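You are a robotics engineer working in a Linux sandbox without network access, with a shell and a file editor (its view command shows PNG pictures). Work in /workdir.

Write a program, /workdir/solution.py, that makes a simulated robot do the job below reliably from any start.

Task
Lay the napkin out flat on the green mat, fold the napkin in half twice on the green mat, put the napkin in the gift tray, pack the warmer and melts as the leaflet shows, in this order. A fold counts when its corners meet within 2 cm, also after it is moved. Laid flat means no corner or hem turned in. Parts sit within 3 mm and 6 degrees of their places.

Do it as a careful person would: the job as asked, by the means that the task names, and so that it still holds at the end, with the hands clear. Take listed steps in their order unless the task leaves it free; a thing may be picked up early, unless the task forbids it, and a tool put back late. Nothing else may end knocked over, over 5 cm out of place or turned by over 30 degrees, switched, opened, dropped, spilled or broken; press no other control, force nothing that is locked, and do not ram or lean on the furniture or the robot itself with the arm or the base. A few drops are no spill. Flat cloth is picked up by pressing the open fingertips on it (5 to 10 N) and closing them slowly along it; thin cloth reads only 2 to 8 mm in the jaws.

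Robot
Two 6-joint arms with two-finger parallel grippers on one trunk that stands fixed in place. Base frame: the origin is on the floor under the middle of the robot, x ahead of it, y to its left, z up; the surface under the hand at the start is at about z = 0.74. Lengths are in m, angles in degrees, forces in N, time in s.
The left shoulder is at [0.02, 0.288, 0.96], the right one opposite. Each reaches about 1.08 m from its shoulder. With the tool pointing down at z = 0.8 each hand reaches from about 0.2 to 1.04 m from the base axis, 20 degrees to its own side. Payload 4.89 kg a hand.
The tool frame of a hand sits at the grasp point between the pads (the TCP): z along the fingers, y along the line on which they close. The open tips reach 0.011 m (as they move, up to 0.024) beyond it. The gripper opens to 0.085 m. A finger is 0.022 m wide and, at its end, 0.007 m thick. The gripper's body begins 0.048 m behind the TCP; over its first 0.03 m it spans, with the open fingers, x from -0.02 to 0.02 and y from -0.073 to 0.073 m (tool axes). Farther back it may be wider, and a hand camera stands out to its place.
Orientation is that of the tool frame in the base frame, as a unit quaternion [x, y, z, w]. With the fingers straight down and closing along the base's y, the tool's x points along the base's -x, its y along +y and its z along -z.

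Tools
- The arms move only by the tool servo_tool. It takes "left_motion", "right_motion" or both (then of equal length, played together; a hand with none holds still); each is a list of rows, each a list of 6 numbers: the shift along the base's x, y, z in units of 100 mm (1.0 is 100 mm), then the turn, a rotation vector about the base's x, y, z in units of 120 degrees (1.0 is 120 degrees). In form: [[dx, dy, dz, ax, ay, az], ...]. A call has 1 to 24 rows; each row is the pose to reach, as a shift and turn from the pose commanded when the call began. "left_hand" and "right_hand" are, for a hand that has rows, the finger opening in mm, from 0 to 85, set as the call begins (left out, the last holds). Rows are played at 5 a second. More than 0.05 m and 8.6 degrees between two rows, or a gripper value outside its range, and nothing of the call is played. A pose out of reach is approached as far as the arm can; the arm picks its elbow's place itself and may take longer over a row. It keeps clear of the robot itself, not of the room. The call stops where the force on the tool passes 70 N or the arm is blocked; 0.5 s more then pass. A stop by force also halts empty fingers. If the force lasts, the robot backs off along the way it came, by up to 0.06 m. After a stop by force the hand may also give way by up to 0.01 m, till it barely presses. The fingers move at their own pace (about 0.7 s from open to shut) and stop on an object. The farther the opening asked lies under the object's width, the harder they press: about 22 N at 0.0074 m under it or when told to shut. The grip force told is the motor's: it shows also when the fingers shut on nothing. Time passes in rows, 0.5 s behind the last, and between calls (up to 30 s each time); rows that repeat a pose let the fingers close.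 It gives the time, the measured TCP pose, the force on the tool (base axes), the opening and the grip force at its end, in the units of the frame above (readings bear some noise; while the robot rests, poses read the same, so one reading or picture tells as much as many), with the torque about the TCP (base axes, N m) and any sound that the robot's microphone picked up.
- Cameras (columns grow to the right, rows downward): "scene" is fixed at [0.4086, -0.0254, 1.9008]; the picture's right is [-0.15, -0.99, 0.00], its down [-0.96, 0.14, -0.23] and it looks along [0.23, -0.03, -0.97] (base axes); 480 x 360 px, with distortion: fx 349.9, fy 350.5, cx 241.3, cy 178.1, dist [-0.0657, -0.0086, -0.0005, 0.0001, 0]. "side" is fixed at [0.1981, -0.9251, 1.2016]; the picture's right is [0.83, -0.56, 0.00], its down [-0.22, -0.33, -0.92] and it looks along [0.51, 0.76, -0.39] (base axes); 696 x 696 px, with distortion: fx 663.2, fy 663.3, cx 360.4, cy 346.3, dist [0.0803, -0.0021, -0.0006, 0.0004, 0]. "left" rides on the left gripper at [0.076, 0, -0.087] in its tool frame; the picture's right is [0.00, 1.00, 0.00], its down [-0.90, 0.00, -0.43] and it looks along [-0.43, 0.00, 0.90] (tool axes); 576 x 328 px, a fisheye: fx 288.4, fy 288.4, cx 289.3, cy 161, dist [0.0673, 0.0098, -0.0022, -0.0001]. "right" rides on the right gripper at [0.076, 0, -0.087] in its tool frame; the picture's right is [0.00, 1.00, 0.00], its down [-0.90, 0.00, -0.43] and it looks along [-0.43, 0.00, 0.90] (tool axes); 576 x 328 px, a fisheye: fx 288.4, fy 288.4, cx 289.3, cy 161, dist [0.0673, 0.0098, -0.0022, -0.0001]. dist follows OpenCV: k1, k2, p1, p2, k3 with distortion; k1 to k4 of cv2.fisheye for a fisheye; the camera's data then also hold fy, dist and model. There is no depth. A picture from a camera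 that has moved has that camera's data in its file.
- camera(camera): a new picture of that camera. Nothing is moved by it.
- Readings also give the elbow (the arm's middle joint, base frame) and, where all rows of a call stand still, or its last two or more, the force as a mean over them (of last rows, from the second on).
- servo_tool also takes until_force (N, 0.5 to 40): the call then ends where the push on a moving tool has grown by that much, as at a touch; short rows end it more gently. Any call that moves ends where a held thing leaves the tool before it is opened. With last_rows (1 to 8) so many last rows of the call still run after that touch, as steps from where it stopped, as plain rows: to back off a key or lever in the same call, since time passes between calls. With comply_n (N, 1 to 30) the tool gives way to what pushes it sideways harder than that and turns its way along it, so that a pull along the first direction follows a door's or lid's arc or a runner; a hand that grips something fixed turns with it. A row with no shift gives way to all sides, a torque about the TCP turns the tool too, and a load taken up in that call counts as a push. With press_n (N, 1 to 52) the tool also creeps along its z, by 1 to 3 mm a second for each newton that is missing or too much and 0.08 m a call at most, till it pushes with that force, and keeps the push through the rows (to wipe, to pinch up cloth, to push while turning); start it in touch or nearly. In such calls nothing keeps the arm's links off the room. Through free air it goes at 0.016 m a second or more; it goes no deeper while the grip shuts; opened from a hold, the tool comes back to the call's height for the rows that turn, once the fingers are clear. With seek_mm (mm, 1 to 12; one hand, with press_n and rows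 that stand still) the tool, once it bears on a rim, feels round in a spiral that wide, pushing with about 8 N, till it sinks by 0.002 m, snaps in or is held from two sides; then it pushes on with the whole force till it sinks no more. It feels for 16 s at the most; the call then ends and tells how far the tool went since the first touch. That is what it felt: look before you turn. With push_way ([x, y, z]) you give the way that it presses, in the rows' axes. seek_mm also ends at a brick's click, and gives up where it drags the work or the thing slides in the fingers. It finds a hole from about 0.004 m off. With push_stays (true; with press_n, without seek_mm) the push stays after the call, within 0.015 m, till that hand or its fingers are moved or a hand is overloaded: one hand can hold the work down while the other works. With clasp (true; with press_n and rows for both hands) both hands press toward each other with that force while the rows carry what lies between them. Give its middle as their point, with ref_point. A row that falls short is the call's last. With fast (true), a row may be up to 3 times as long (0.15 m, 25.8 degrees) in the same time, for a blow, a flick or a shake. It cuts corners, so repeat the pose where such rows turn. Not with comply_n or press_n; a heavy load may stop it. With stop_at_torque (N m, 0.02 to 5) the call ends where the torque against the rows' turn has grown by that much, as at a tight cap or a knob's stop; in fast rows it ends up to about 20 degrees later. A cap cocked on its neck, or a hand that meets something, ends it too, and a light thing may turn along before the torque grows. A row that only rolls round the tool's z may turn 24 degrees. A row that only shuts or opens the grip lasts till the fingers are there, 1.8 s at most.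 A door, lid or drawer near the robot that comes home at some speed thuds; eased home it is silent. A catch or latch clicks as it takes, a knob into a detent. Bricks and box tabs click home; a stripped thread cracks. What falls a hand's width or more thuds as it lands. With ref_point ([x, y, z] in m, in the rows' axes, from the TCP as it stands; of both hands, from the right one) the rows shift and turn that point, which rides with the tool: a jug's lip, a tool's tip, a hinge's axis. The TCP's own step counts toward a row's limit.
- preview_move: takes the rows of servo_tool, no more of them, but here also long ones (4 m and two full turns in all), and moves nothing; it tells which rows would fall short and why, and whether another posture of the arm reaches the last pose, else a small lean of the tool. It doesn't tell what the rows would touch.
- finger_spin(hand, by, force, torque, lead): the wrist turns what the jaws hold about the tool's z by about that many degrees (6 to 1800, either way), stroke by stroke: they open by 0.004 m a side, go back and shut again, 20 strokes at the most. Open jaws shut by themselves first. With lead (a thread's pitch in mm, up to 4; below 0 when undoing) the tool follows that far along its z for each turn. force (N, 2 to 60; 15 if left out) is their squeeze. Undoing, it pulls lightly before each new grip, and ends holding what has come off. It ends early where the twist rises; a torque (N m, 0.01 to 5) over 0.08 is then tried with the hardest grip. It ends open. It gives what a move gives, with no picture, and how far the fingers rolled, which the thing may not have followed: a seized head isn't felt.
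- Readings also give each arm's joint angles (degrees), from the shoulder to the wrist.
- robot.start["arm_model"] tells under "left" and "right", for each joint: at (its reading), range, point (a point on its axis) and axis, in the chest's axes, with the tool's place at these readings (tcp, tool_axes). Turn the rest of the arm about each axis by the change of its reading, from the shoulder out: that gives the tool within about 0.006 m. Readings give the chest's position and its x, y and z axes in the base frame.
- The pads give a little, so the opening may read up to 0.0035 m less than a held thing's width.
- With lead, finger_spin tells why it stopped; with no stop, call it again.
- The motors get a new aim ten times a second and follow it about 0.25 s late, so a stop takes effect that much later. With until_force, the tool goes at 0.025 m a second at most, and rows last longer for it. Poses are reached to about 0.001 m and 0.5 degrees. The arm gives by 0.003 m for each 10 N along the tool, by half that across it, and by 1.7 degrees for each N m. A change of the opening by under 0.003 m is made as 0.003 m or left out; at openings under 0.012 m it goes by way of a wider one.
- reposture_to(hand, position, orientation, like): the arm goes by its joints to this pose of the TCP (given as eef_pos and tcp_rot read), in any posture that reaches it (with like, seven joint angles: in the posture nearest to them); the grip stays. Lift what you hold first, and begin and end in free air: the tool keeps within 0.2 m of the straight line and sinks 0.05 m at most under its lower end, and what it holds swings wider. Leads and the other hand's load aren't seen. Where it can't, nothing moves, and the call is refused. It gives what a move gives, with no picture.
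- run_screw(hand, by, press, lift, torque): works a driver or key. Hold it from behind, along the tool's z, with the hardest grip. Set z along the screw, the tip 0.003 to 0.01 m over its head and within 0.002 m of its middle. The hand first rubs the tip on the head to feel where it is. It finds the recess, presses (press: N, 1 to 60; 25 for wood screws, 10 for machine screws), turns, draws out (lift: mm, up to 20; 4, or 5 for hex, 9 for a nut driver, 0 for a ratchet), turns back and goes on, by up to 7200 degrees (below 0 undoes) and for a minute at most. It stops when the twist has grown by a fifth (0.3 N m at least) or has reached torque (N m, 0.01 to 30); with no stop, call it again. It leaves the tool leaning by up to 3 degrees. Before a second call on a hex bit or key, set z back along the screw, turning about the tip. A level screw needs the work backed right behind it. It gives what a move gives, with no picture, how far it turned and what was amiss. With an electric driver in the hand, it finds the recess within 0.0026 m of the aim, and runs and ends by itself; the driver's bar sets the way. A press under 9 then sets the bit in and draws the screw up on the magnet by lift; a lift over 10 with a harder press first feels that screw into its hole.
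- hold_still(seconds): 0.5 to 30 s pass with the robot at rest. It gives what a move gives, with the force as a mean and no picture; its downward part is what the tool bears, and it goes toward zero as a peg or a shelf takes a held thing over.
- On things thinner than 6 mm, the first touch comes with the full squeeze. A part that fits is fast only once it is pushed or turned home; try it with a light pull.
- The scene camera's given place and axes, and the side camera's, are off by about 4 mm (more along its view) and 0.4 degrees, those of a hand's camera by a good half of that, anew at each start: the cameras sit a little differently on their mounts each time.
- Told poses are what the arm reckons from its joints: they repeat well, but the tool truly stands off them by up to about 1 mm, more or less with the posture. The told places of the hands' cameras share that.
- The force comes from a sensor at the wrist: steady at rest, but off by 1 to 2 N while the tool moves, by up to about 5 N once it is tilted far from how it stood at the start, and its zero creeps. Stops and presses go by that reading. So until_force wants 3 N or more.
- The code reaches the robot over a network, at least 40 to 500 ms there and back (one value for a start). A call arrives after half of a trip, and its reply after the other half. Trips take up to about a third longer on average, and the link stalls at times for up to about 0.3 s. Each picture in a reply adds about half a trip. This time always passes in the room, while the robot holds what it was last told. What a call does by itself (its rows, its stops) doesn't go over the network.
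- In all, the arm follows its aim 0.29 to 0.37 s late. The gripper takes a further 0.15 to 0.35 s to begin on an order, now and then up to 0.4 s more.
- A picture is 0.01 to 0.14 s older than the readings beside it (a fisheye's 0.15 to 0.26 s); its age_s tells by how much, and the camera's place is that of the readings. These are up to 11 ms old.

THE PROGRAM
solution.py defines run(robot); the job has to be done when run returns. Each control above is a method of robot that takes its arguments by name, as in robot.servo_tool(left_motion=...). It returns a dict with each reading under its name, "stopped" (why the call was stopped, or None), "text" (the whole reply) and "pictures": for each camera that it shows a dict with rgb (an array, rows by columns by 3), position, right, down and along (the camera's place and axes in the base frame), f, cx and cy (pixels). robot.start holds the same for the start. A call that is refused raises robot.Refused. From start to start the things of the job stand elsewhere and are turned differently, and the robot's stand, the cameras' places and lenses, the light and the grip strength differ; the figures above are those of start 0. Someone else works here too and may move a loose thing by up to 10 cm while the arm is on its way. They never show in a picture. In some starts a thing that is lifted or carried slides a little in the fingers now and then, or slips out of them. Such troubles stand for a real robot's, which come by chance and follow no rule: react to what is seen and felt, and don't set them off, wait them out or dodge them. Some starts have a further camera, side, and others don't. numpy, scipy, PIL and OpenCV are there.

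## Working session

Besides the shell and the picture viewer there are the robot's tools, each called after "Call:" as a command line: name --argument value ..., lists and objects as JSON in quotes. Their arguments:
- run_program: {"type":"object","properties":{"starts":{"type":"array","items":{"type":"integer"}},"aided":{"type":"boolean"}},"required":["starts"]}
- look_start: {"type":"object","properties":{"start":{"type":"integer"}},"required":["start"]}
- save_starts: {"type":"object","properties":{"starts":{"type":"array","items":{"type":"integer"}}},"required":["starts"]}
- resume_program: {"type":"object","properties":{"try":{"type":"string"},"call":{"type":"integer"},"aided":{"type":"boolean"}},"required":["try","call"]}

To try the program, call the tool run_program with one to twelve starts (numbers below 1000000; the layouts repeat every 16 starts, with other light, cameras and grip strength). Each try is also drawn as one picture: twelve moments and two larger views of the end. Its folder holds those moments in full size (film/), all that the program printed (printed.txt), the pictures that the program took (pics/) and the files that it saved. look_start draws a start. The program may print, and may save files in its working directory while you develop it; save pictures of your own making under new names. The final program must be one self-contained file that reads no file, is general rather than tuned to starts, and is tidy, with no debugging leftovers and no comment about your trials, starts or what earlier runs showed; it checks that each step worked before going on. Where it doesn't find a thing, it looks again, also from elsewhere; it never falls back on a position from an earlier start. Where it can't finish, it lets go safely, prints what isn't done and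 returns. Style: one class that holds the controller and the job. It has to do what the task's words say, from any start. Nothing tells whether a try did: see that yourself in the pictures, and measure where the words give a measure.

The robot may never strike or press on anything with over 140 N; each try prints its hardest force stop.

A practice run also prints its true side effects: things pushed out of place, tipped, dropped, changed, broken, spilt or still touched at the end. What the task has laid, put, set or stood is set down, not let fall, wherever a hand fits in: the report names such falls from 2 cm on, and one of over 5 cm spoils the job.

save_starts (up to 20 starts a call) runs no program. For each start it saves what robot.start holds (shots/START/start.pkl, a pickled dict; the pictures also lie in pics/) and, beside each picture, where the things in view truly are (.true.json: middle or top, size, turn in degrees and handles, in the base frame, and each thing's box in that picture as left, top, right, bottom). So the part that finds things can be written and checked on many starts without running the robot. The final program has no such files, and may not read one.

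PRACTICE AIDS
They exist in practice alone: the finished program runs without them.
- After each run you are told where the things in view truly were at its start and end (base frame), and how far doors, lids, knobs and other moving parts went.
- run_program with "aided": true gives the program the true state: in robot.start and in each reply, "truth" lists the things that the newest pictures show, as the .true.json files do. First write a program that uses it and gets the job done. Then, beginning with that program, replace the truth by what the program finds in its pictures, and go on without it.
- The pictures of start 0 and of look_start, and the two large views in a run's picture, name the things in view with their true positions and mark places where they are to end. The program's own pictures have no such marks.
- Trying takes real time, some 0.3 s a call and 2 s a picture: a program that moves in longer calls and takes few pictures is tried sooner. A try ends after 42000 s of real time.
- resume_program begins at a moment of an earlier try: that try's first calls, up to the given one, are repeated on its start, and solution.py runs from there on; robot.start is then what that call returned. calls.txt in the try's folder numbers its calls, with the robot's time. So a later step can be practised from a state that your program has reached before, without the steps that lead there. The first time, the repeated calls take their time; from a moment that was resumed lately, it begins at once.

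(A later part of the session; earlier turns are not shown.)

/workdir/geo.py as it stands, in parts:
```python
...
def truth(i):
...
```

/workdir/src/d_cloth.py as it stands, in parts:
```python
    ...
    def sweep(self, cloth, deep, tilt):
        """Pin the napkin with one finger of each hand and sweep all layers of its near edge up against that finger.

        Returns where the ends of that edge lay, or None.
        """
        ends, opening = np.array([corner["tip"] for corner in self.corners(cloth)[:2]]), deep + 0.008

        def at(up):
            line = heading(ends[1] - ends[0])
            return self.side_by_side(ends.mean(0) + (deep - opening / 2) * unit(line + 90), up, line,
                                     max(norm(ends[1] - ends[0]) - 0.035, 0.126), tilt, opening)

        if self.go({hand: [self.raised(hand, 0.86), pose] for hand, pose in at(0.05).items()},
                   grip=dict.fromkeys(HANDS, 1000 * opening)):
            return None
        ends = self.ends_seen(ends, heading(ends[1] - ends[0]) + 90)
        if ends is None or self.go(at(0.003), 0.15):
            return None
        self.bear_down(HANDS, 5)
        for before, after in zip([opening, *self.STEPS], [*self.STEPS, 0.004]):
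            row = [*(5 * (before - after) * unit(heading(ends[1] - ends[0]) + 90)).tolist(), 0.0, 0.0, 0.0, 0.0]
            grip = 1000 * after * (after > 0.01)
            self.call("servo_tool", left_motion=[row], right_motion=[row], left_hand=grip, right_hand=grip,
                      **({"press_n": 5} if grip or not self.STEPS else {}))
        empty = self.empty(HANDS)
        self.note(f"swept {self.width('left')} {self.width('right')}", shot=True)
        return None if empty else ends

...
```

View /workdir/v/a.png

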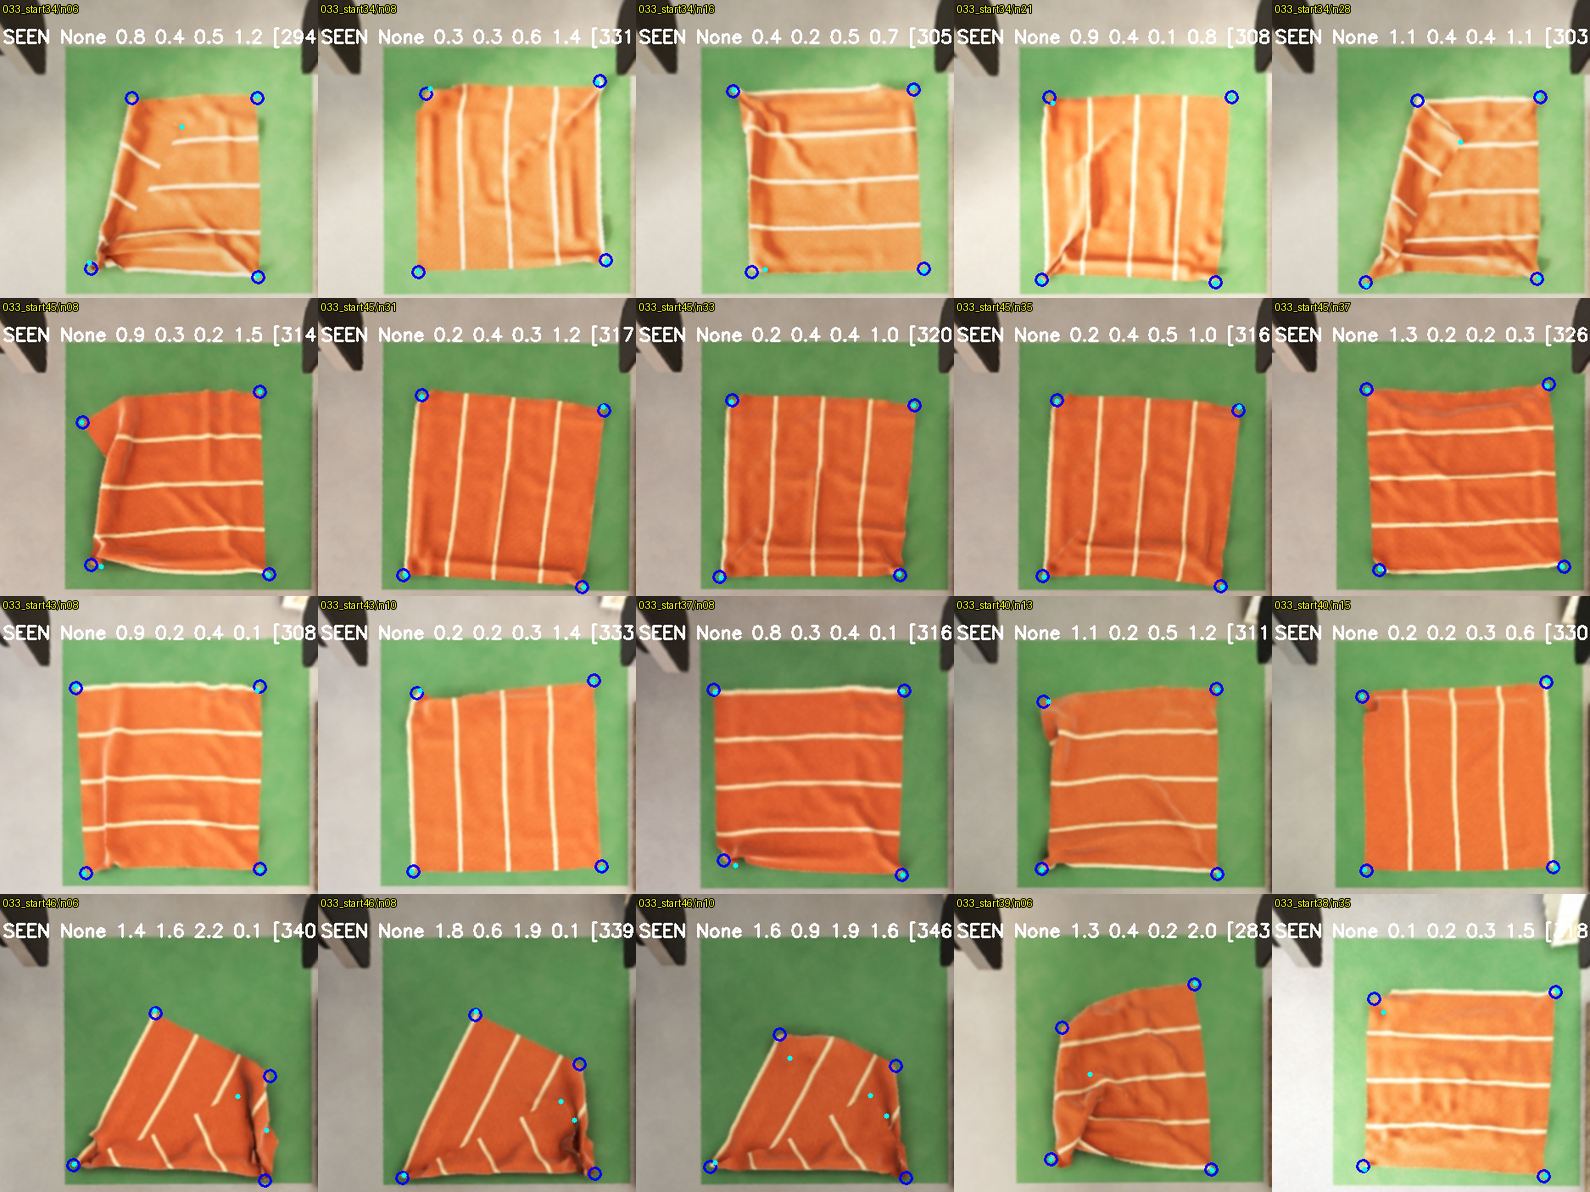

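```bash
cd /workdir && cut_() { sed 's/\[[0-9]*s //; s/servo_tool//; s/_motion//g; s/, /,/g' | cut -c1-250; }; awk '/N8 SEEN/,/N10 SEEN/' runs/033_start34/log.txt | cut_; echo; awk '/N11 tips/,/N13 /' runs/033_start37/log.txt | cut_ | head -20; echo; for s in 34 39 43; do grep -B3 "left the tool" runs/033_start$s/log.txt | grep -v TEXT | cut_ | cut -c1-235; done
```

```text
c211.3] N8 SEEN None 0.3 0.3 0.6 1.4 [331 317 308 314] 0.015 area 0.1050 TRUE open 0.94 top 0.756 [[150,-162,16],[140,134,1],[-183,155,4],[-166,-178,1]]
c211.3] hem 0 [np.float64(1.6),np.float64(2.9),np.float64(4.1),np.float64(3.1)]
c215.2]     {'left': 9,'left_hand': 38.0,'right': 9,'right_hand': 38.0}  |l [0.5887,0.2882,0.8384][-41.0,0.0,-0.0] F[0.2,-0.2,-0.1] w0.038 g0.2 |r [0.6062,-0.0042,0.8382][49.0,-0.0,0.0] F[0.1,-0.5,0.3] w0.038 g0.0
c215.2]    look left 22
c215.2]    look left 23
c215.2]    look right 24
c215.2] N9 abandon  TRUE open 0.94 top 0.756 [[150,-162,16],[140,134,1],[-183,155,4],[-166,-178,1]]
c220.0]     {'left': 1,'left_hand': 36.0,'right': 1,'right_hand': 36.0}  |l [0.5887,0.2879,0.8385][-41.0,0.0,0.0] F[0.0,-0.6,0.0] w0.0352 g0.1 |r [0.6063,-0.0046,0.8384][49.0,-0.0,0.0] F[-0.1,-0.7,0.6] w0.0352 g0.0
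c221.4]     {'left': 1,'right': 1}  |l [0.5886,0.2877,0.8499][-41.0,0.0,0.0] F[0.2,-0.1,-0.3] w0.0352 g0.0 |r [0.6062,-0.0044,0.8501][49.0,-0.0,0.0] F[-0.3,-0.2,0.0] w0.0352 g0.2
c224.5]     {'left': 9,'left_hand': 85.0,'right': 9,'right_hand': 85.0}  |l [0.6416,0.1718,1.1697][-0.0,-0.0,-0.0] F[-0.5,0.0,-0.8] w0.0853 g0.1 |r [0.5819,-0.2879,0.9996][-0.0,0.0,-0.0] F[-0.1,-0.4,0.1] w0.0853 g0.0
c224.5]    look left 25
c224.5] N10 SEEN None 0.4 0.3 0.7 1.5 [327 320 310 314] 0.015 area 0.1050 TRUE open 0.94 top 0.756 [[150,-162,16],[140,134,1],[-183,155,4],[-166,-178,1]]

c226.5] N11 tips [[148,-166],[134,166],[-179,178],[-180,-158]]  TRUE open 0.93 top 0.756 [[-181,172,9],[-182,-159,3],[140,-155,16],[132,162,7]]
c229.0]     {'left': 4,'right': 4}  |l [0.9222,0.2511,0.7679][-2.0,0.0,0.0] F[0.7,0.0,0.2] w0.038 g0.1 |r [0.6408,0.2596,0.7677][-2.0,0.0,-0.0] F[-0.4,-0.5,0.9] w0.0376 g0.1
c230.5]     {'press_n': 6,'left': 3,'right': 3}  |l [0.922,0.2512,0.7637][-2.0,0.0,0.0] F[-0.6,0.4,6.1] w0.0384 g0.6 |r [0.6409,0.2598,0.7647][-2.0,0.0,-0.0] F[-1.5,-1.4,5.7] w0.0376 g0.4
c232.6]     {'press_n': 6,'left': 1,'left_hand': 13.0,'right': 1,'right_hand': 13.0}  |l [0.9226,0.2516,0.7653][-2.0,0.0,0.0] F[-0.6,-0.5,6.7] w0.012 g1.0 |r [0.6408,0.2603,0.7661][-2.0,0.0,0.0] F[-1.3,-1.3,7.0] w0.0116 g0.6
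c238.6]     {'left': 1,'left_hand': 0.0,'right': 1,'right_hand': 0.0}  |l [0.9222,0.2515,0.7651][-2.0,0.0,0.0] F[0.0,1.2,7.0] w0.002 g33.3 |r [0.641,0.2603,0.7659][-2.0,0.0,0.0] F[-1.2,-2.0,5.0] w0.002 g6.2
c241.5]     {'left': 10,'right': 10}  |l [0.9172,0.3352,0.9487][-0.0,-0.0,-0.0] F[0.4,0.0,0.1] w0.002 g33.3 |r [0.628,0.3298,0.9487][-0.0,9.0,13.0] F[-1.0,-0.2,-0.1] w0.002 g6.4
c241.5] SHORT left [-0.0,0.0,-0.004,0.208,-0.115,-0.344]
c242.8]     {'left': 1,'right': 1}  |l [0.9191,0.3346,0.9528][-0.0,-0.0,-0.0] F[0.0,-0.2,-0.5] w0.002 g32.2 |r [0.6275,0.3302,0.9531][-0.0,9.0,11.0] F[-0.8,-0.3,0.2] w0.002 g6.0
c243.9]     {'left': 1,'right': 1}  |l [0.9213,0.3354,0.9533][-1.0,0.0,0.0] F[-0.4,0.3,0.0] w0.002 g33.0 |r [0.6245,0.3302,0.9513][-0.0,9.0,11.0] F[-0.2,-0.4,0.1] w0.002 g6.1
c245.1]     {'left': 1,'right': 1}  |l [0.9238,0.3347,0.9532][-1.0,-0.0,0.0] F[-0.9,-0.1,-0.3] w0.002 g32.7 |r [0.6235,0.3306,0.9524][-0.0,8.0,11.0] F[0.5,0.1,0.4] w0.002 g6.3
c246.0]     {'left': 1,'right': 1} STOP stopped in row 1 (left hand): the arm was blocked (arm near the other arm); the commanded pose is now the measured one |l [0.9237,0.3347,0.9532][-1.0,-0.0,0.0] F[-0.5,0.3,-0.3] w0.002 g33.3 |r [0.6236,0.3306,0.
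c246.0]       TEXT stops so far: 1
c246.0]       TEXT stopped in row 1 (left hand): the arm was blocked (arm near the other arm); the commanded pose is now the measured one
c246.0]    look side 26
c246.0] N12 hang None  TRUE open 0.07 top 0.941 [[-183,106,35],[-183,83,37],[136,68,37],[132,93,41]]
c246.0]    look left 27
c246.0]    look right 28
c246.0] N13 abandon  TRUE open 0.07 top 0.941 [[-183,105,35],[-183,83,37],[136,68,37],[132,93,41]]

c398.4]     {'press_n': 6,'left': 3,'right': 3}  |l [0.8577,0.0153,0.7651][-50.0,0.0,-0.0] F[-1.4,0.6,7.2] w0.0384 g0.7 |r [0.5709,0.044,0.764][40.0,0.0,0.0] F[-0.1,-0.9,3.6] w0.0384 g0.2
c400.4]     {'press_n': 6,'left': 3,'right': 3}  |l [0.8577,0.0152,0.7651][-50.0,0.0,-0.0] F[-1.2,0.5,5.6] w0.0384 g0.5 |r [0.571,0.0441,0.764][40.0,0.0,0.0] F[-0.8,-1.2,5.2] w0.0384 g0.7
c406.5]     {'press_n': 6,'left': 1,'left_hand': 0.0,'right': 1,'right_hand': 0.0}  |l [0.8574,0.0153,0.7666][-50.0,0.0,-0.0] F[-1.1,0.9,5.2] w0.002 g10.5 |r [0.5715,0.0442,0.7654][40.0,0.0,-0.0] F[-0.6,-0.6,7.3] w0.0008 g36.2
c410.8]     {'left': 15,'right': 15} STOP stopped in row 15 (right hand): the held thing left the tool; the commanded pose is now the measured one |l [0.7221,0.2957,1.099][45.0,-0.0,-0.0] F[0.0,-0.3,-0.9] w0.002 g10.7 |r [0.7208,0.0082
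c185.9]     {'press_n': 6,'left': 3}  |l [0.7951,0.0659,0.7635][-39.0,-0.0,0.0] F[-0.8,0.5,4.9] w0.0364 g0.4
c187.7]     {'press_n': 6,'left': 1,'left_hand': 13.0}  |l [0.7948,0.0655,0.765][-39.0,-0.0,-0.0] F[-0.8,-0.6,6.3] w0.0129 g1.2
c189.9]     {'left': 1,'left_hand': 0.0}  |l [0.7955,0.0652,0.7648][-40.0,-0.0,0.0] F[-1.6,0.0,6.2] w0.0008 g29.2
c193.6]     {'left': 14,'right': 14} STOP stopped in row 14 (left hand): the held thing left the tool; the commanded pose is now the measured one |l [0.6646,0.2789,1.095][43.0,0.0,0.0] F[-0.3,-0.2,0.2] w0.0 g24.0 |r [0.658,0.0094,1.095
--
c309.7]     {'press_n': 6,'right': 3}  |r [0.6605,0.1434,0.7639][8.0,0.0,0.0] F[-0.5,0.1,5.2] w0.0375 g0.5
c311.7]     {'press_n': 6,'right': 1,'right_hand': 13.0}  |r [0.6612,0.1439,0.7656][8.0,0.0,0.0] F[1.3,0.6,5.9] w0.0109 g1.1
c317.7]     {'right': 1,'right_hand': 0.0}  |r [0.6612,0.1439,0.7654][8.0,0.0,0.0] F[0.8,1.8,5.4] w0.0031 g2.7
c319.5]     {'left': 10,'right': 10} STOP stopped in row 4 (right hand): the held thing left the tool; the commanded pose is now the measured one |l [0.7898,0.355,0.8818][103.0,0.0,-0.0] F[-0.3,-0.2,0.3] w0.002 g9.8 |r [0.6598,0.1316,0
c274.7]    look side 29
c274.7] N11 hang span 0.299  TRUE open 0.09 top 1.084 [[-34,173,341],[-59,-161,322],[-41,-183,35],[-11,138,17]]
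c276.7]     {'left': 6,'right': 6}  |l [0.9116,0.3165,1.0781][-45.0,6.0,-1.0] F[-0.2,-0.5,-0.4] w0.0013 g3.4 |r [0.9038,0.0121,1.0753][45.0,23.0,12.0] F[-1.5,-0.1,-0.4] w0.0013 g4.5
c280.0]     {'left': 12,'right': 12} STOP stopped in row 12 (right hand): the held thing left the tool; the commanded pose is now the measured one |l [0.572,0.3149,0.7689][-45.0,0.0,0.0] F[0.3,0.2,0.2] w0.0013 g3.4 |r [0.573,0.0162,0.7
--
c318.6]     {'left': 10,'right': 10}  |l [0.7142,0.283,1.1007][-45.0,-0.0,0.0] F[-0.3,-0.2,-1.0] w0.002 g42.1 |r [0.7134,0.0072,1.1002][45.0,-0.0,-0.0] F[-1.5,0.1,-0.2] w0.0013 g3.4
c319.5]     {'left': 1,'right': 1}  |l [0.7139,0.2877,1.1024][-45.0,0.0,-0.0] F[0.0,0.6,-0.8] w0.002 g41.6 |r [0.7144,0.0068,1.1031][45.0,-0.0,-0.0] F[-1.4,0.3,-0.8] w0.0013 g3.5
c320.3]     {'left': 1,'right': 1}  |l [0.7144,0.2898,1.1033][-45.0,-0.0,0.0] F[-0.4,-0.4,-1.1] w0.002 g41.6 |r [0.7138,0.0016,1.1027][45.0,-0.0,-0.0] F[-1.2,0.9,-0.2] w0.0013 g3.9
c321.3]     {'left': 1,'right': 1} STOP stopped in row 1 (right hand): the held thing left the tool; the commanded pose is now the measured one |l [0.714,0.2946,1.1034][-45.0,-0.0,0.0] F[0.1,-0.2,-0.2] w0.002 g42.2 |r [0.7137,-0.002,1.
```

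```bash
cd /workdir && python3 - <<'E'
import re,glob,numpy as np,collections
rec=[];dur=collections.defaultdict(list)
for d in sorted(glob.glob('runs/033_*')):
    last=None
    for l in open(d+'/log.txt'):
        m=re.match(r'\[(\d+)s c([\d.]+)\]\s+servo_tool (\{.*?\})',l)
        if not m:
            if ' look ' in l: last=None
            continue
        c=float(m.group(2)); a=eval(m.group(3)); n=max(v for k,v in a.items() if k.endswith('motion'))
        if last is not None: dur[(('shut' if 0.0 in (a.get('left_hand'),a.get('right_hand')) else 'grip' if any(k.endswith('hand') for k in a) else 'move'), 'press' if 'press_n' in a else '')].append(round(c-last-0.2*n,1))
        last=c
        for h in ('left','right'):
            if a.get(h+'_hand')==0.0:
                w,g=re.search(r'\|'+h[0]+r' .*?w([\d.e-]+) g([\d.e-]+)',l).groups(); rec.append((float(w)*1000,float(g),'press_n' in a))
for k,v in dur.items(): print(k,len(v),np.percentile(v,[10,50,75,90,97,100]))
R=np.array(rec); 
for p in (0,1):
  S=R[R[:,2]==p]
  for lo,hi in((0,1),(1,1.6),(1.6,2.2),(2.2,4),(4,13)):
    s=S[(S[:,0]>=lo)&(S[:,0]<hi)][:,1]; print(p,lo,hi,len(s),np.sort(s).round().astype(int).tolist())
E
```

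```text
('move', '') 932 [0.7   0.8   1.    1.2   1.507 1.9  ]
('grip', '') 340 [0.7 1.1 1.5 1.7 2.1 2.7]
('move', 'press') 390 [0.7 0.8 1.  1.2 1.5 2. ]
('shut', 'press') 92 [1.41 5.5  5.6  5.89 6.1  6.2 ]
('grip', 'press') 150 [1.3  1.7  2.1  2.71 5.5  5.8 ]
('shut', '') 99 [1.58 5.5  5.7  5.8  5.9  5.9 ]
0 0 1 9 [1, 1, 2, 27, 28, 29, 29, 29, 34]
0 1 1.6 5 [1, 1, 1, 4, 4]
0 1.6 2.2 50 [0, 1, 1, 1, 2, 2, 2, 2, 4, 5, 5, 6, 7, 9, 9, 9, 10, 10, 11, 11, 12, 12, 12, 13, 14, 14, 16, 30, 30, 32, 32, 33, 33, 33, 33, 33, 34, 34, 34, 36, 36, 36, 36, 36, 36, 36, 42, 42, 42, 42]
0 2.2 4 49 [3, 3, 4, 4, 4, 4, 4, 4, 4, 4, 4, 4, 4, 5, 5, 5, 5, 6, 6, 6, 6, 6, 7, 7, 8, 8, 8, 8, 8, 8, 8, 8, 9, 9, 9, 9, 9, 10, 10, 11, 12, 12, 22, 22, 26, 29, 29, 29, 33]
0 4 13 14 [4, 4, 5, 6, 7, 11, 14, 18, 18, 20, 21, 26, 26, 34]
1 0 1 6 [1, 1, 1, 2, 22, 36]
1 1 1.6 1 [22]
1 1.6 2.2 43 [3, 3, 3, 5, 6, 7, 7, 8, 8, 8, 8, 10, 12, 12, 12, 14, 14, 15, 20, 20, 20, 22, 22, 22, 26, 26, 26, 27, 27, 29, 30, 30, 31, 31, 31, 31, 34, 38, 38, 39, 41, 41, 41]
1 2.2 4 56 [3, 3, 4, 4, 4, 4, 4, 4, 5, 5, 5, 5, 5, 5, 5, 6, 6, 6, 6, 6, 7, 7, 7, 8, 8, 8, 8, 8, 8, 8, 9, 9, 10, 10, 10, 12, 12, 14, 16, 16, 18, 20, 20, 20, 21, 33, 34, 36, 36, 36, 36, 36, 39, 40, 41, 41]
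1 4 13 16 [3, 3, 7, 12, 14, 19, 20, 21, 24, 24, 29, 31, 31, 34, 34, 34]
```

```bash
cd /workdir && ls runs/033_start34/pics | sed -n 40,60p | tr '\n' ' '; python3 - <<'E'
import json,numpy as np,fake,solution as S,glob,cv2
d='runs/033_start34'
recs=[json.loads(l) for l in open(d+'/truth.txt')]
fs=[f for f in sorted(glob.glob(d+'/pics/*.png')) if '/000_' not in f]
print(len(recs),len(fs),fs[21])
cv2.imwrite('v/a.png',cv2.imread(fs[21]))
E
```

```text
080_side.png 092_left.json 092_left.png 095_left.json 095_left.png 096_right.json 096_right.png 106_side.json 106_side.png 116_left.json 116_left.png 118_left.json 118_left.png 119_left.json 119_left.png 120_right.json 120_right.png 125_left.json 125_left.png 127_left.json 127_left.png 63 63 runs/033_start34/pics/118_left.png
```

View /workdir/v/a.png

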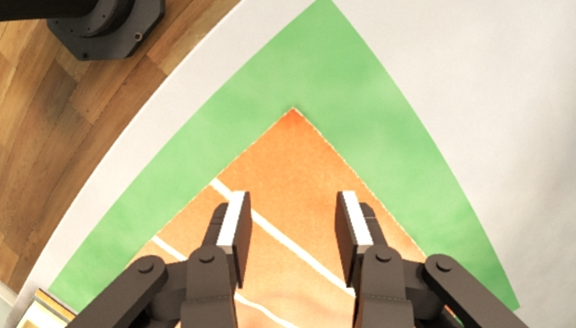

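```bash
cd /workdir && python3 ft.py runs/033 2>&1 | grep -E "==|S1|swept|lifted|opened|stroked|S2" | cut -c1-150 | sed -n '27,200p' | sed 's/  */ /g'
```

```text
 swept 0.006 0.0076 (140,16,1) (141,21,1) (-156,8,19) (-158,10,10) e 5,9
 lifted (140,16,1) (141,21,1) (-66,8,114) (-67,10,106) e 5,8
 opened (150,12,1) (151,17,1) (110,0,38) (100,-1,38) max 66
 stroked (151,12,1) (152,17,1) (144,15,2) (149,9,10) max 12
 S2 [168 162 167 159] 0.005 (151,12,1) (151,17,1) (144,11,5) (145,8,14) max 17
 swept 0.006 0.0028 (160,5,1) (161,9,1) (154,1,5) (146,4,15) max 21
== 033_start36
== 033_start37
== 033_start37
== 033_start38
 S1 [164 338 165 321] 0.009 (146,9,1) (137,19,1) (-192,22,10) (-184,16,2) e 13,13
 swept 0.0023 0.0057 (146,9,1) (137,19,1) (-156,22,7) (-158,13,0) e 13,12
 lifted (146,8,1) (137,19,1) (-67,23,104) (-81,-2,89) e 14,32
 opened (144,11,1) (135,22,1) (114,16,32) (95,-3,26) max 57
 stroked (144,11,1) (135,21,1) (146,19,3) (134,15,7) max 13
 S2 [161 165 162 164] 0.005 (144,11,1) (135,22,1) (145,21,6) (130,15,16) max 21
 swept 0.0101 0.0076 (146,12,1) (138,23,1) (147,22,6) (131,17,16) max 22
== 033_start39
 S1 [164 338 160 339] 0.008 (142,43,6) (131,46,14) (-196,52,6) (-191,47,1) e 14,9
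== 033_start40
 S1 [162 344 164 331] 0.005 (146,42,3) (143,48,8) (-186,48,10) (-187,49,7) e 8,3
 swept 0.0023 0.0029 (143,35,3) (139,40,8) (-153,38,15) (-152,41,10) e 8,6
 lifted (143,35,3) (139,40,8) (-62,36,112) (-62,39,106) e 8,7
 opened (142,33,1) (139,37,7) (112,33,24) (111,30,20) max 38
 stroked (141,33,0) (139,37,1) (135,37,2) (124,30,2) max 17
 S2 [161 167 165 164] 0.005 (142,33,1) (139,37,6) (134,37,9) (123,30,5) max 20
 swept 0.0029 0.0092 (145,33,1) (143,36,6) (138,36,9) (123,32,5) max 22
== 033_start45
 S1 [175 339 158 328] 0.021 (151,17,2) (134,21,9) (-198,9,4) (-176,31,1) e 19,31
 swept 0.0025 0.0027 (146,18,1) (127,22,9) (-160,3,1) (-148,19,0) e 21,20
 lifted (146,18,1) (127,22,9) (-72,-5,93) (-60,11,93) e 21,20
 opened (143,25,1) (129,28,7) (70,-8,4) (82,9,5) max 80
 stroked (150,25,1) (135,29,5) (113,-5,8) (119,10,6) max 48
 S2 [169 140 162 155] 0.011 (150,25,1) (135,29,6) (111,-6,8) (114,8,15) max 50
 swept 0.0027 0.0025 (163,17,1) (148,22,6) (121,-13,7) (116,6,15) max 52
== 033_start46
 S1 [165 332 159 332] 0.008 (110,-32,1) (153,10,1) (-181,19,2) (-180,12,2) e 60,7
 swept 0.0028 0.0024 (110,-32,1) (150,12,1) (-144,14,2) (-145,5,1) e 59,9
 lifted (110,-32,1) (150,12,1) (-55,13,99) (-55,3,97) e 59,10
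 opened (112,-31,0) (148,17,1) (108,5,22) (104,-1,12) max 60
 stroked (129,-38,0) (157,15,1) (143,3,18) (116,-10,14) max 60
 S2 [170 161 167 160] 0.009 (129,-38,0) (157,15,1) (141,3,20) (129,-12,23) max 60
 swept 0.012 0.0088 (132,-39,0) (161,14,1) (145,1,20) (135,-8,23) max 60
```

```bash
cd /workdir && cat src/f_pack.py; grep -n "BAY\|^UP\|def finger_reach" -A2 src/a2_parts.py | head -40
```

```text
    # ------------------------------------------------------------------ packing the parts

    def move(self, *poses, speed=0.24, opening=None, **options):
        grip = None if opening is None else {"right": 1000 * opening}
        return self.go({"right": list(poses)}, speed, grip, **options)

    def watch(self, hand="right"):
        """A picture from a hand, once it has come to rest."""
        self.stay([hand])
        return self.look(hand)

    def view(self, xy, z, yaw, hand="right"):
        now, path = self.pose(hand), [self.aim(hand, xy, z, yaw)]
        if norm(now[:2] - xy) > 0.03:
            path = [self.raised(hand, 0.89), self.aim(hand, xy, max(z, 0.89), yaw)] + path
        elif now[2] < z - 0.02:
            path = [self.raised(hand, z - 0.02)] + path
        self.go({hand: path}, grip={hand: 85} if now[2] > z - 0.03 else None)
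        return self.watch(hand)

    def overviews(self):
        for x, y, z, yaw in ((-0.16, -0.54, 1.1, 0), (-0.02, -0.6, 1.03, 50), (-0.02, -0.38, 1.03, -50)):
            yield self.view(self.on_mat(x, y), z, yaw)

    def find_tray(self):
        """Find the tray from above, then fix its place from close by."""
        for pic in self.overviews():
            tray = self.spot_tray(pic)
            if tray is not None:
                self.tray = tray
                self.spot_loose(pic, self.on_tray(0.0, -0.25), (0.2, 0.17))
                if self.fit_sockets("right"):
                    return True
        return False

    def spot_loose(self, pic, centre, half):
        spots = {name: self.spot(name, pic, centre, half) for name in PARTS if name not in self.packed}
        self.loose.update({name: spot for name, spot in spots.items() if spot is not None})
        return spots

    def fit_sockets(self, hand):
        """Look at the free sockets. This tells the tray's place and, the first time, how the hand's camera sits."""
        first = hand not in self.camera_errors
        stands = [(0.03, 0.0, 1.03, 0), (0.1, -0.02, 0.87, -85), (0.085, 0.0, 0.85, 0), (0.1, 0.0, 0.87, 85)]
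        pics = [self.view(self.on_tray(x, y), z, yaw, hand) for x, y, z, yaw in (stands if first else [(0.09, 0.0, 0.9, 0)])]
        shape = sockets(name for name in list(PARTS)[1:] if name not in self.packed)
        spread = [0.01, 0.01, 0, 0, 0, 0.05 * (len(shape.rims) > 1)] + first * [0.003, 0.003, 0.003, 0.005, 0.005, 0.005]
        state, share = shape.fit(pics, shape.snap(pics, self.tray, 0.012), spread, (6, 4, 2.5, 1.5))
        self.w("calib", hand, np.round(state * 1000, 1).tolist(), share)
        if share < 0.55:
            return False
        self.tray = state_at(state[:3], state[3:6])
        self.camera_errors.setdefault(hand, state[6:])
        return True

    def leads(self, name):
        """Places at which a part may be: where it was last, then what views from above show."""
        if name in self.loose:
            yield self.loose[name]
        for half in ((0.2, 0.17), (0.26, 0.42)):
            for pic in self.overviews():
                near = self.spot_loose(pic, self.on_tray(0.0, -0.25), half)[name]
                if near is not None:
                    yield near

    def find(self, name):
        """The state of a loose part, and posts for the other parts round it. None if it is not seen."""
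        part = PARTS[name]
        for near in self.leads(name):
            by_stack = self.packed and norm(near[:2] - self.seat_of("warmer")[:2]) < 0.11
            z = max(near[2] + part.half + 0.085, 0.89 * bool(by_stack))
            pics = [self.view(near[:2], z, -40)]
            nearer = self.spot(name, pics[0], near[:2], (0.09, 0.09), near[2])
            if nearer is None:
                continue
            if norm(nearer - near) > 0.02:
                near, pics = nearer, [self.view(nearer[:2], z, -40)]
            pics.append(self.view(near[:2], z, 40))
            state = self.stance(name, pics, near)
            self.report(name, "stance", state, sorted([(round(q, 2), round(tilt_of(s)), round(heading(axis_of(s)))) for s, q in self.fits])[::-1][:5])
            if state is not None:
                self.loose[name] = state[:3]
                spots = list(self.loose.items())
                spots += [(other, self.spot(other, pic, state[:2], (0.11, 0.11))) for pic in pics for other in self.loose]
                return state, [(*spot[:2], PARTS[other].radius, spot[2] + PARTS[other].half) for other, spot in spots
                               if other != name and spot is not None and norm(spot[:2] - state[:2]) > 0.025]
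        return None, []

    def seat_of(self, name):
        part = PARTS[name]
        return np.append(self.on_tray(*part.seat[:2]), part.seat[2] + part.half)

    def posts(self, loose):
        """What a hand must keep off, as upright posts (x, y, radius, top): the rim, the napkin, the leaflet, parts."""
        (x, y), steps = TRAY / 2 - 0.0035, np.linspace(-1, 1, 60)
        posts = [(*self.on_tray(*point), 0.0035, RIM) for s in steps
                 for point in ((x, s * y), (-x, s * y), (0.048, s * y), (s * x, y), (s * x, -y))]
        posts += [(*self.on_tray(0.235 + back, 0.35 * s - 0.1), 0.03, TABLE + 2.7 * back + 0.03)
                  for s in steps for back in (0.0, 0.02, 0.045, 0.09)]
        posts += [(*self.seat_of(name)[:2], PARTS[name].radius, self.seat_of(name)[2] + PARTS[name].half)
                  for name in self.packed]
        return np.array(posts + loose)

    def clearance(self, pose, opening, posts, load=()):
        points = pose[:3] + self.attitude(pose).apply(np.concatenate([*hand_boxes(opening), *load]))
        beside = norm(points[:, None, :2] - posts[:, :2]) - posts[:, 2]
        return np.maximum(beside, points[:, None, 2] - posts[:, 3]).min()

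    def roomiest(self, poses, opening, posts):
        """The pose that leaves the most room, and of equal ones the least turned."""
        return max(poses, key=lambda pose: min(self.clearance(pose, opening, posts), 0.01) - 2e-5 * abs(pose[3])
                   - (not self.reaches("right", pose + 0.1 * UP)))

    def gripping(self, part, middle, yaw, lean=(0.0, 0.0), depth=None):
        """The pose in which the fingertips reach `depth` past a part's middle."""
        depth = part.half - part.hold if depth is None else depth
        return self.placed(middle[:2], middle[2], yaw, lean, finger_reach(2 * part.radius) - depth)

    def grips(self, part):
        return -0.005 < self.width("right") - 2 * part.radius < 0.003 and self.now["right_grasp_force"] > 5

    def take(self, name, state, pose):
        """Shut the jaws on a part, after a last look from close by. Tells whether they hold it."""
        part = PARTS[name]
        above = 2 * part.half - part.hold + 0.012 + 0.012 * (tilt_of(state) > 10)
        self.move(pose + max(self.pose("right")[2] - pose[2], above) * UP, pose + above * UP, opening=2 * part.radius + 0.014)
        again, share = body(part).fit([self.watch()], state, [0.003, 0.003], (6, 4, 2.5, 1.5))
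        self.report(name, "last", again, round(share, 2))
        pose = pose + np.pad(again[:2] - state[:2], (0, 4))
        if share < 0.4:
            return False
        if self.move(pose + (above - 0.006) * UP, pose, speed=0.025, until_force=8):
            if self.pose("right")[2] - pose[2] > 0.008:
                return False
            self.move(self.pose("right") + 0.002 * UP)
        self.stay(["right"], grip=2000 * part.radius - 8)
        return self.grips(part)

    def release(self, part, wider=0.0045):
        self.stay(["right"], grip=max(2000 * part.radius + 1000 * wider, 1000 * self.width("right")))
        self.move(self.pose("right") + 0.035 * UP, speed=0.08)

    def ferry(self, name, goal, posts):
        """Carry a part to over a pose, as low as the things on the way allow. Tells whether it is still held."""
        part, start = PARTS[name], self.pose("right")
        path, load = np.linspace(start, goal, 16), [circle(part.radius, finger_reach(2 * part.radius) + part.hold)]
        for z in np.arange(start[2] + 0.02, 1.0, 0.01):
            path[:, 2] = np.maximum(path[:, 2], z)
            if min(self.clearance(pose, 2 * part.radius, posts, load) for pose in path) > 0.012:
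                break
        stopped = self.move(*path, speed=0.15)
        self.loose[name] = np.append(self.pose("right")[:2], BOARD + part.half)
        return not stopped and self.grips(part)

    def set_down(self, name, goal, posts):
        if self.ferry(name, goal, posts):
            self.move(goal + 0.012 * UP, speed=0.1)
            self.move(goal - 0.006 * UP, speed=0.01, until_force=4)

    def stand_up(self, name, state, loose):
        """Take a part that lies or leans, turn it up and set it down on a free spot of the board."""
        part, posts = PARTS[name], self.posts(loose)
        tilt, way = min(tilt_of(state), 90.0), heading(axis_of(state))
        low, high = min(tilt / 2, 20.0), min(tilt - min(tilt / 2, 20.0), 46.0)
        plans = {wrap(way): (high, low), wrap(way + 180): (low, high)}
        pose = self.roomiest([self.gripping(part, state, yaw, -first * unit(way), 0.007) for yaw, (first, _) in plans.items()],
                             2 * part.radius + 0.014, posts)
        spots = [self.on_tray(x, y) for x in np.arange(-0.1, 0.07, 0.04) for y in np.arange(-0.3, -0.17, 0.04)]
        goals = [self.gripping(part, [*xy, BOARD + part.half + 0.005], pose[3], plans[pose[3]][1] * unit(way), 0.007) for xy in spots]
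        if self.take(name, state, pose):
            self.set_down(name, max(goals, key=lambda goal: min(self.clearance(goal, 0.085, posts), 0.015)
                                    + min((norm(posts[:, :2] - goal[:2]) - posts[:, 2]).min(), 0.07)), posts)
        self.release(part, 0.014)

    def sight(self, name, pic, held):
        """Where a picture shows the socket or the part that the held part goes into. None if not near its place."""
        part, xy = PARTS[name], self.seat_of(name)[:2]
        cv2.fillConvexPoly(pic["free"], cv2.convexHull(Shape.pixels(pic, 1.08 * body(part).solid, held).astype(np.int32)), 0)
        if part.mouth[1] == BLOCK:
            shape, guess = Shape([], [circle(*part.mouth)]), state_at([*xy, 0.0])
        else:
            shape, guess = body(PARTS[self.packed[-1]]), state_at(self.seat_of(self.packed[-1]))
        state, share = shape.fit([pic], guess, [0.003, 0.003], (6, 4, 2.5, 1.5))
        self.w("mouth", np.round((state[:2] - xy) * 1000, 1), round(share, 2))
        if share < 0.5 or norm(state[:2] - xy) > 0.005:
            return None
        if part.mouth[1] == BLOCK:
            self.tray[:2] += state[:2] - xy
            return state[:2]
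        return (state[:2] + xy) / 2

    def insert(self, name, state, loose):
        """Take a part to its seat and lower it by touch. Tells whether it was let go there."""
        part, posts, seat = PARTS[name], self.posts(loose), self.seat_of(name)
        sunk, rest = part.mouth[1] - part.seat[2], BOARD + part.half
        level = np.append(state[:2], rest if abs(state[2] - rest) < 0.004 else state[2])
        origin = self.roomiest([self.gripping(part, level, yaw) for yaw in range(-100, 101, 10)], 2 * part.radius + 0.014, posts)
        pose = self.roomiest([self.gripping(part, seat, yaw) for yaw in range(-100, 101, 5)], 2 * part.radius + 0.005, posts)
        ahead = np.array([*(0.7 * part.radius * unit(pose[3])), 0.032 + sunk, 0, 0, 0])
        if not (self.take(name, state, origin) and self.ferry(name, pose + ahead, posts)):
            return False
        pic, now = self.watch(), self.pose("right")
        nominal = state_at(now[:3] + seat - pose[:3])
        held, share = body(part).fit([pic], nominal, [0.002, 0.002, 0.004, 0.1, 0.1], (6, 4, 2.5, 1.5))
        self.report(name, "held", held, np.round(self.attitude(now).inv().apply(held[:3] - nominal[:3]) * 1000, 1), round(share, 2))
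        self.report(name, "nominal", nominal, round(body(part).fit([pic], nominal, [0.0005, 0.0005, 0.0005], (2, 1.5))[1], 2))
        target = self.sight(name, pic, held)
        if target is None:
            self.set_down(name, origin, posts)
            self.release(part)
            self.find_tray()
            return False
        pose[:2] = target
        if self.move(np.array([*target, *now[2:]]), pose + (min(sunk, 0.007) + 0.006) * UP, speed=0.1):
            return False
        self.move(pose - 0.003 * UP, speed=0.008, until_force=5)
        self.w("short", round((self.pose("right")[2] - pose[2]) * 1000, 1))
        if self.grips(part) and name != "red melt" and self.pose("right")[2] - pose[2] > 0.003:
            self.stay(["right"], press_n=8, seek_mm=4)
            self.w("short", round((self.pose("right")[2] - pose[2]) * 1000, 1))
        return self.grips(part)

    def seated(self, name):
        """Look at a part in its seat from two sides. Returns its state, or None, and whether it sits well."""
        part, seat = PARTS[name], self.seat_of(name)
        pics = [self.view(seat[:2], max(seat[2] + part.half + 0.07, 0.875 * ("dish" in self.packed)), yaw) for yaw in (-20, 60)]
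        shape = body(part, (part.mouth[1] - part.seat[2]) * (part.mouth[1] == BLOCK))
        state, share = shape.fit(pics, shape.snap(pics, state_at(seat), 0.006), [0.005, 0.005, 0.005, 0.15, 0.15])
        self.report(name, "check", state, np.round((state[:3] - seat) * 1000, 1), round(share, 2))
        if share < 0.45 or self.spot(name, pics[0], seat[:2], (0.015, 0.015), seat[2]) is None and part.hue not in (None, 183):
            return None, False
        off = state[:3] - seat
        sits = norm(off[:2]) < (0.0026 if name == "red melt" else 0.007) and off[2] < 0.0035
        sits = sits and (name == "tealight" or tilt_of(state) < 6)
        if sits and part.mouth[1] == BLOCK and norm(off[:2]) > 0.002:
            self.tray[:2] += off[:2]
        return state, sits

    def press_home(self, name, state):
        """Press on a part's top with both fingertips."""
        part = PARTS[name]
        opening, top = 2 * part.radius - 0.014, self.seat_of(name)[2] + part.half
        pose = self.roomiest([self.placed(state[:2], top, yaw, (0, 0), finger_reach(opening)) for yaw in range(-100, 101, 10)],
                             opening, self.posts([]))
        self.move(pose + 0.04 * UP, pose + 0.012 * UP, opening=opening)
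        self.move(pose - 0.003 * UP, speed=0.008, until_force=6)
        self.move(pose + 0.04 * UP, speed=0.1)

    def pack(self, name):
        part, state, loose = PARTS[name], None, []
        for _ in range(8):
            if state is None:
                state, loose = self.find(name)
            if state is None:
                return False
            if tilt_of(state) > 9:
                self.stand_up(name, state, loose)
                state = None
                continue
            placed, state = self.insert(name, state, loose), None
            self.release(part)
            if placed:
                state, sits = self.seated(name)
                if state is not None and not sits and name != "red melt":
                    self.press_home(name, state)
                    state, sits = self.seated(name)
                if sits:
                    self.packed.append(name)
                    del self.loose[name]
                    return True
        return False

5:BAY = -0.047           # from the tray's middle to that of its bay, along x
6:UP = np.array([0, 0, 1.0, 0, 0, 0])
7-
8-
--
43:def finger_reach(opening):
44-    """How far the fingertips stand beyond the TCP."""
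45-    return 0.057 * np.sqrt(1 - (opening / 0.114 - 0.096) ** 2) - 0.0322
```

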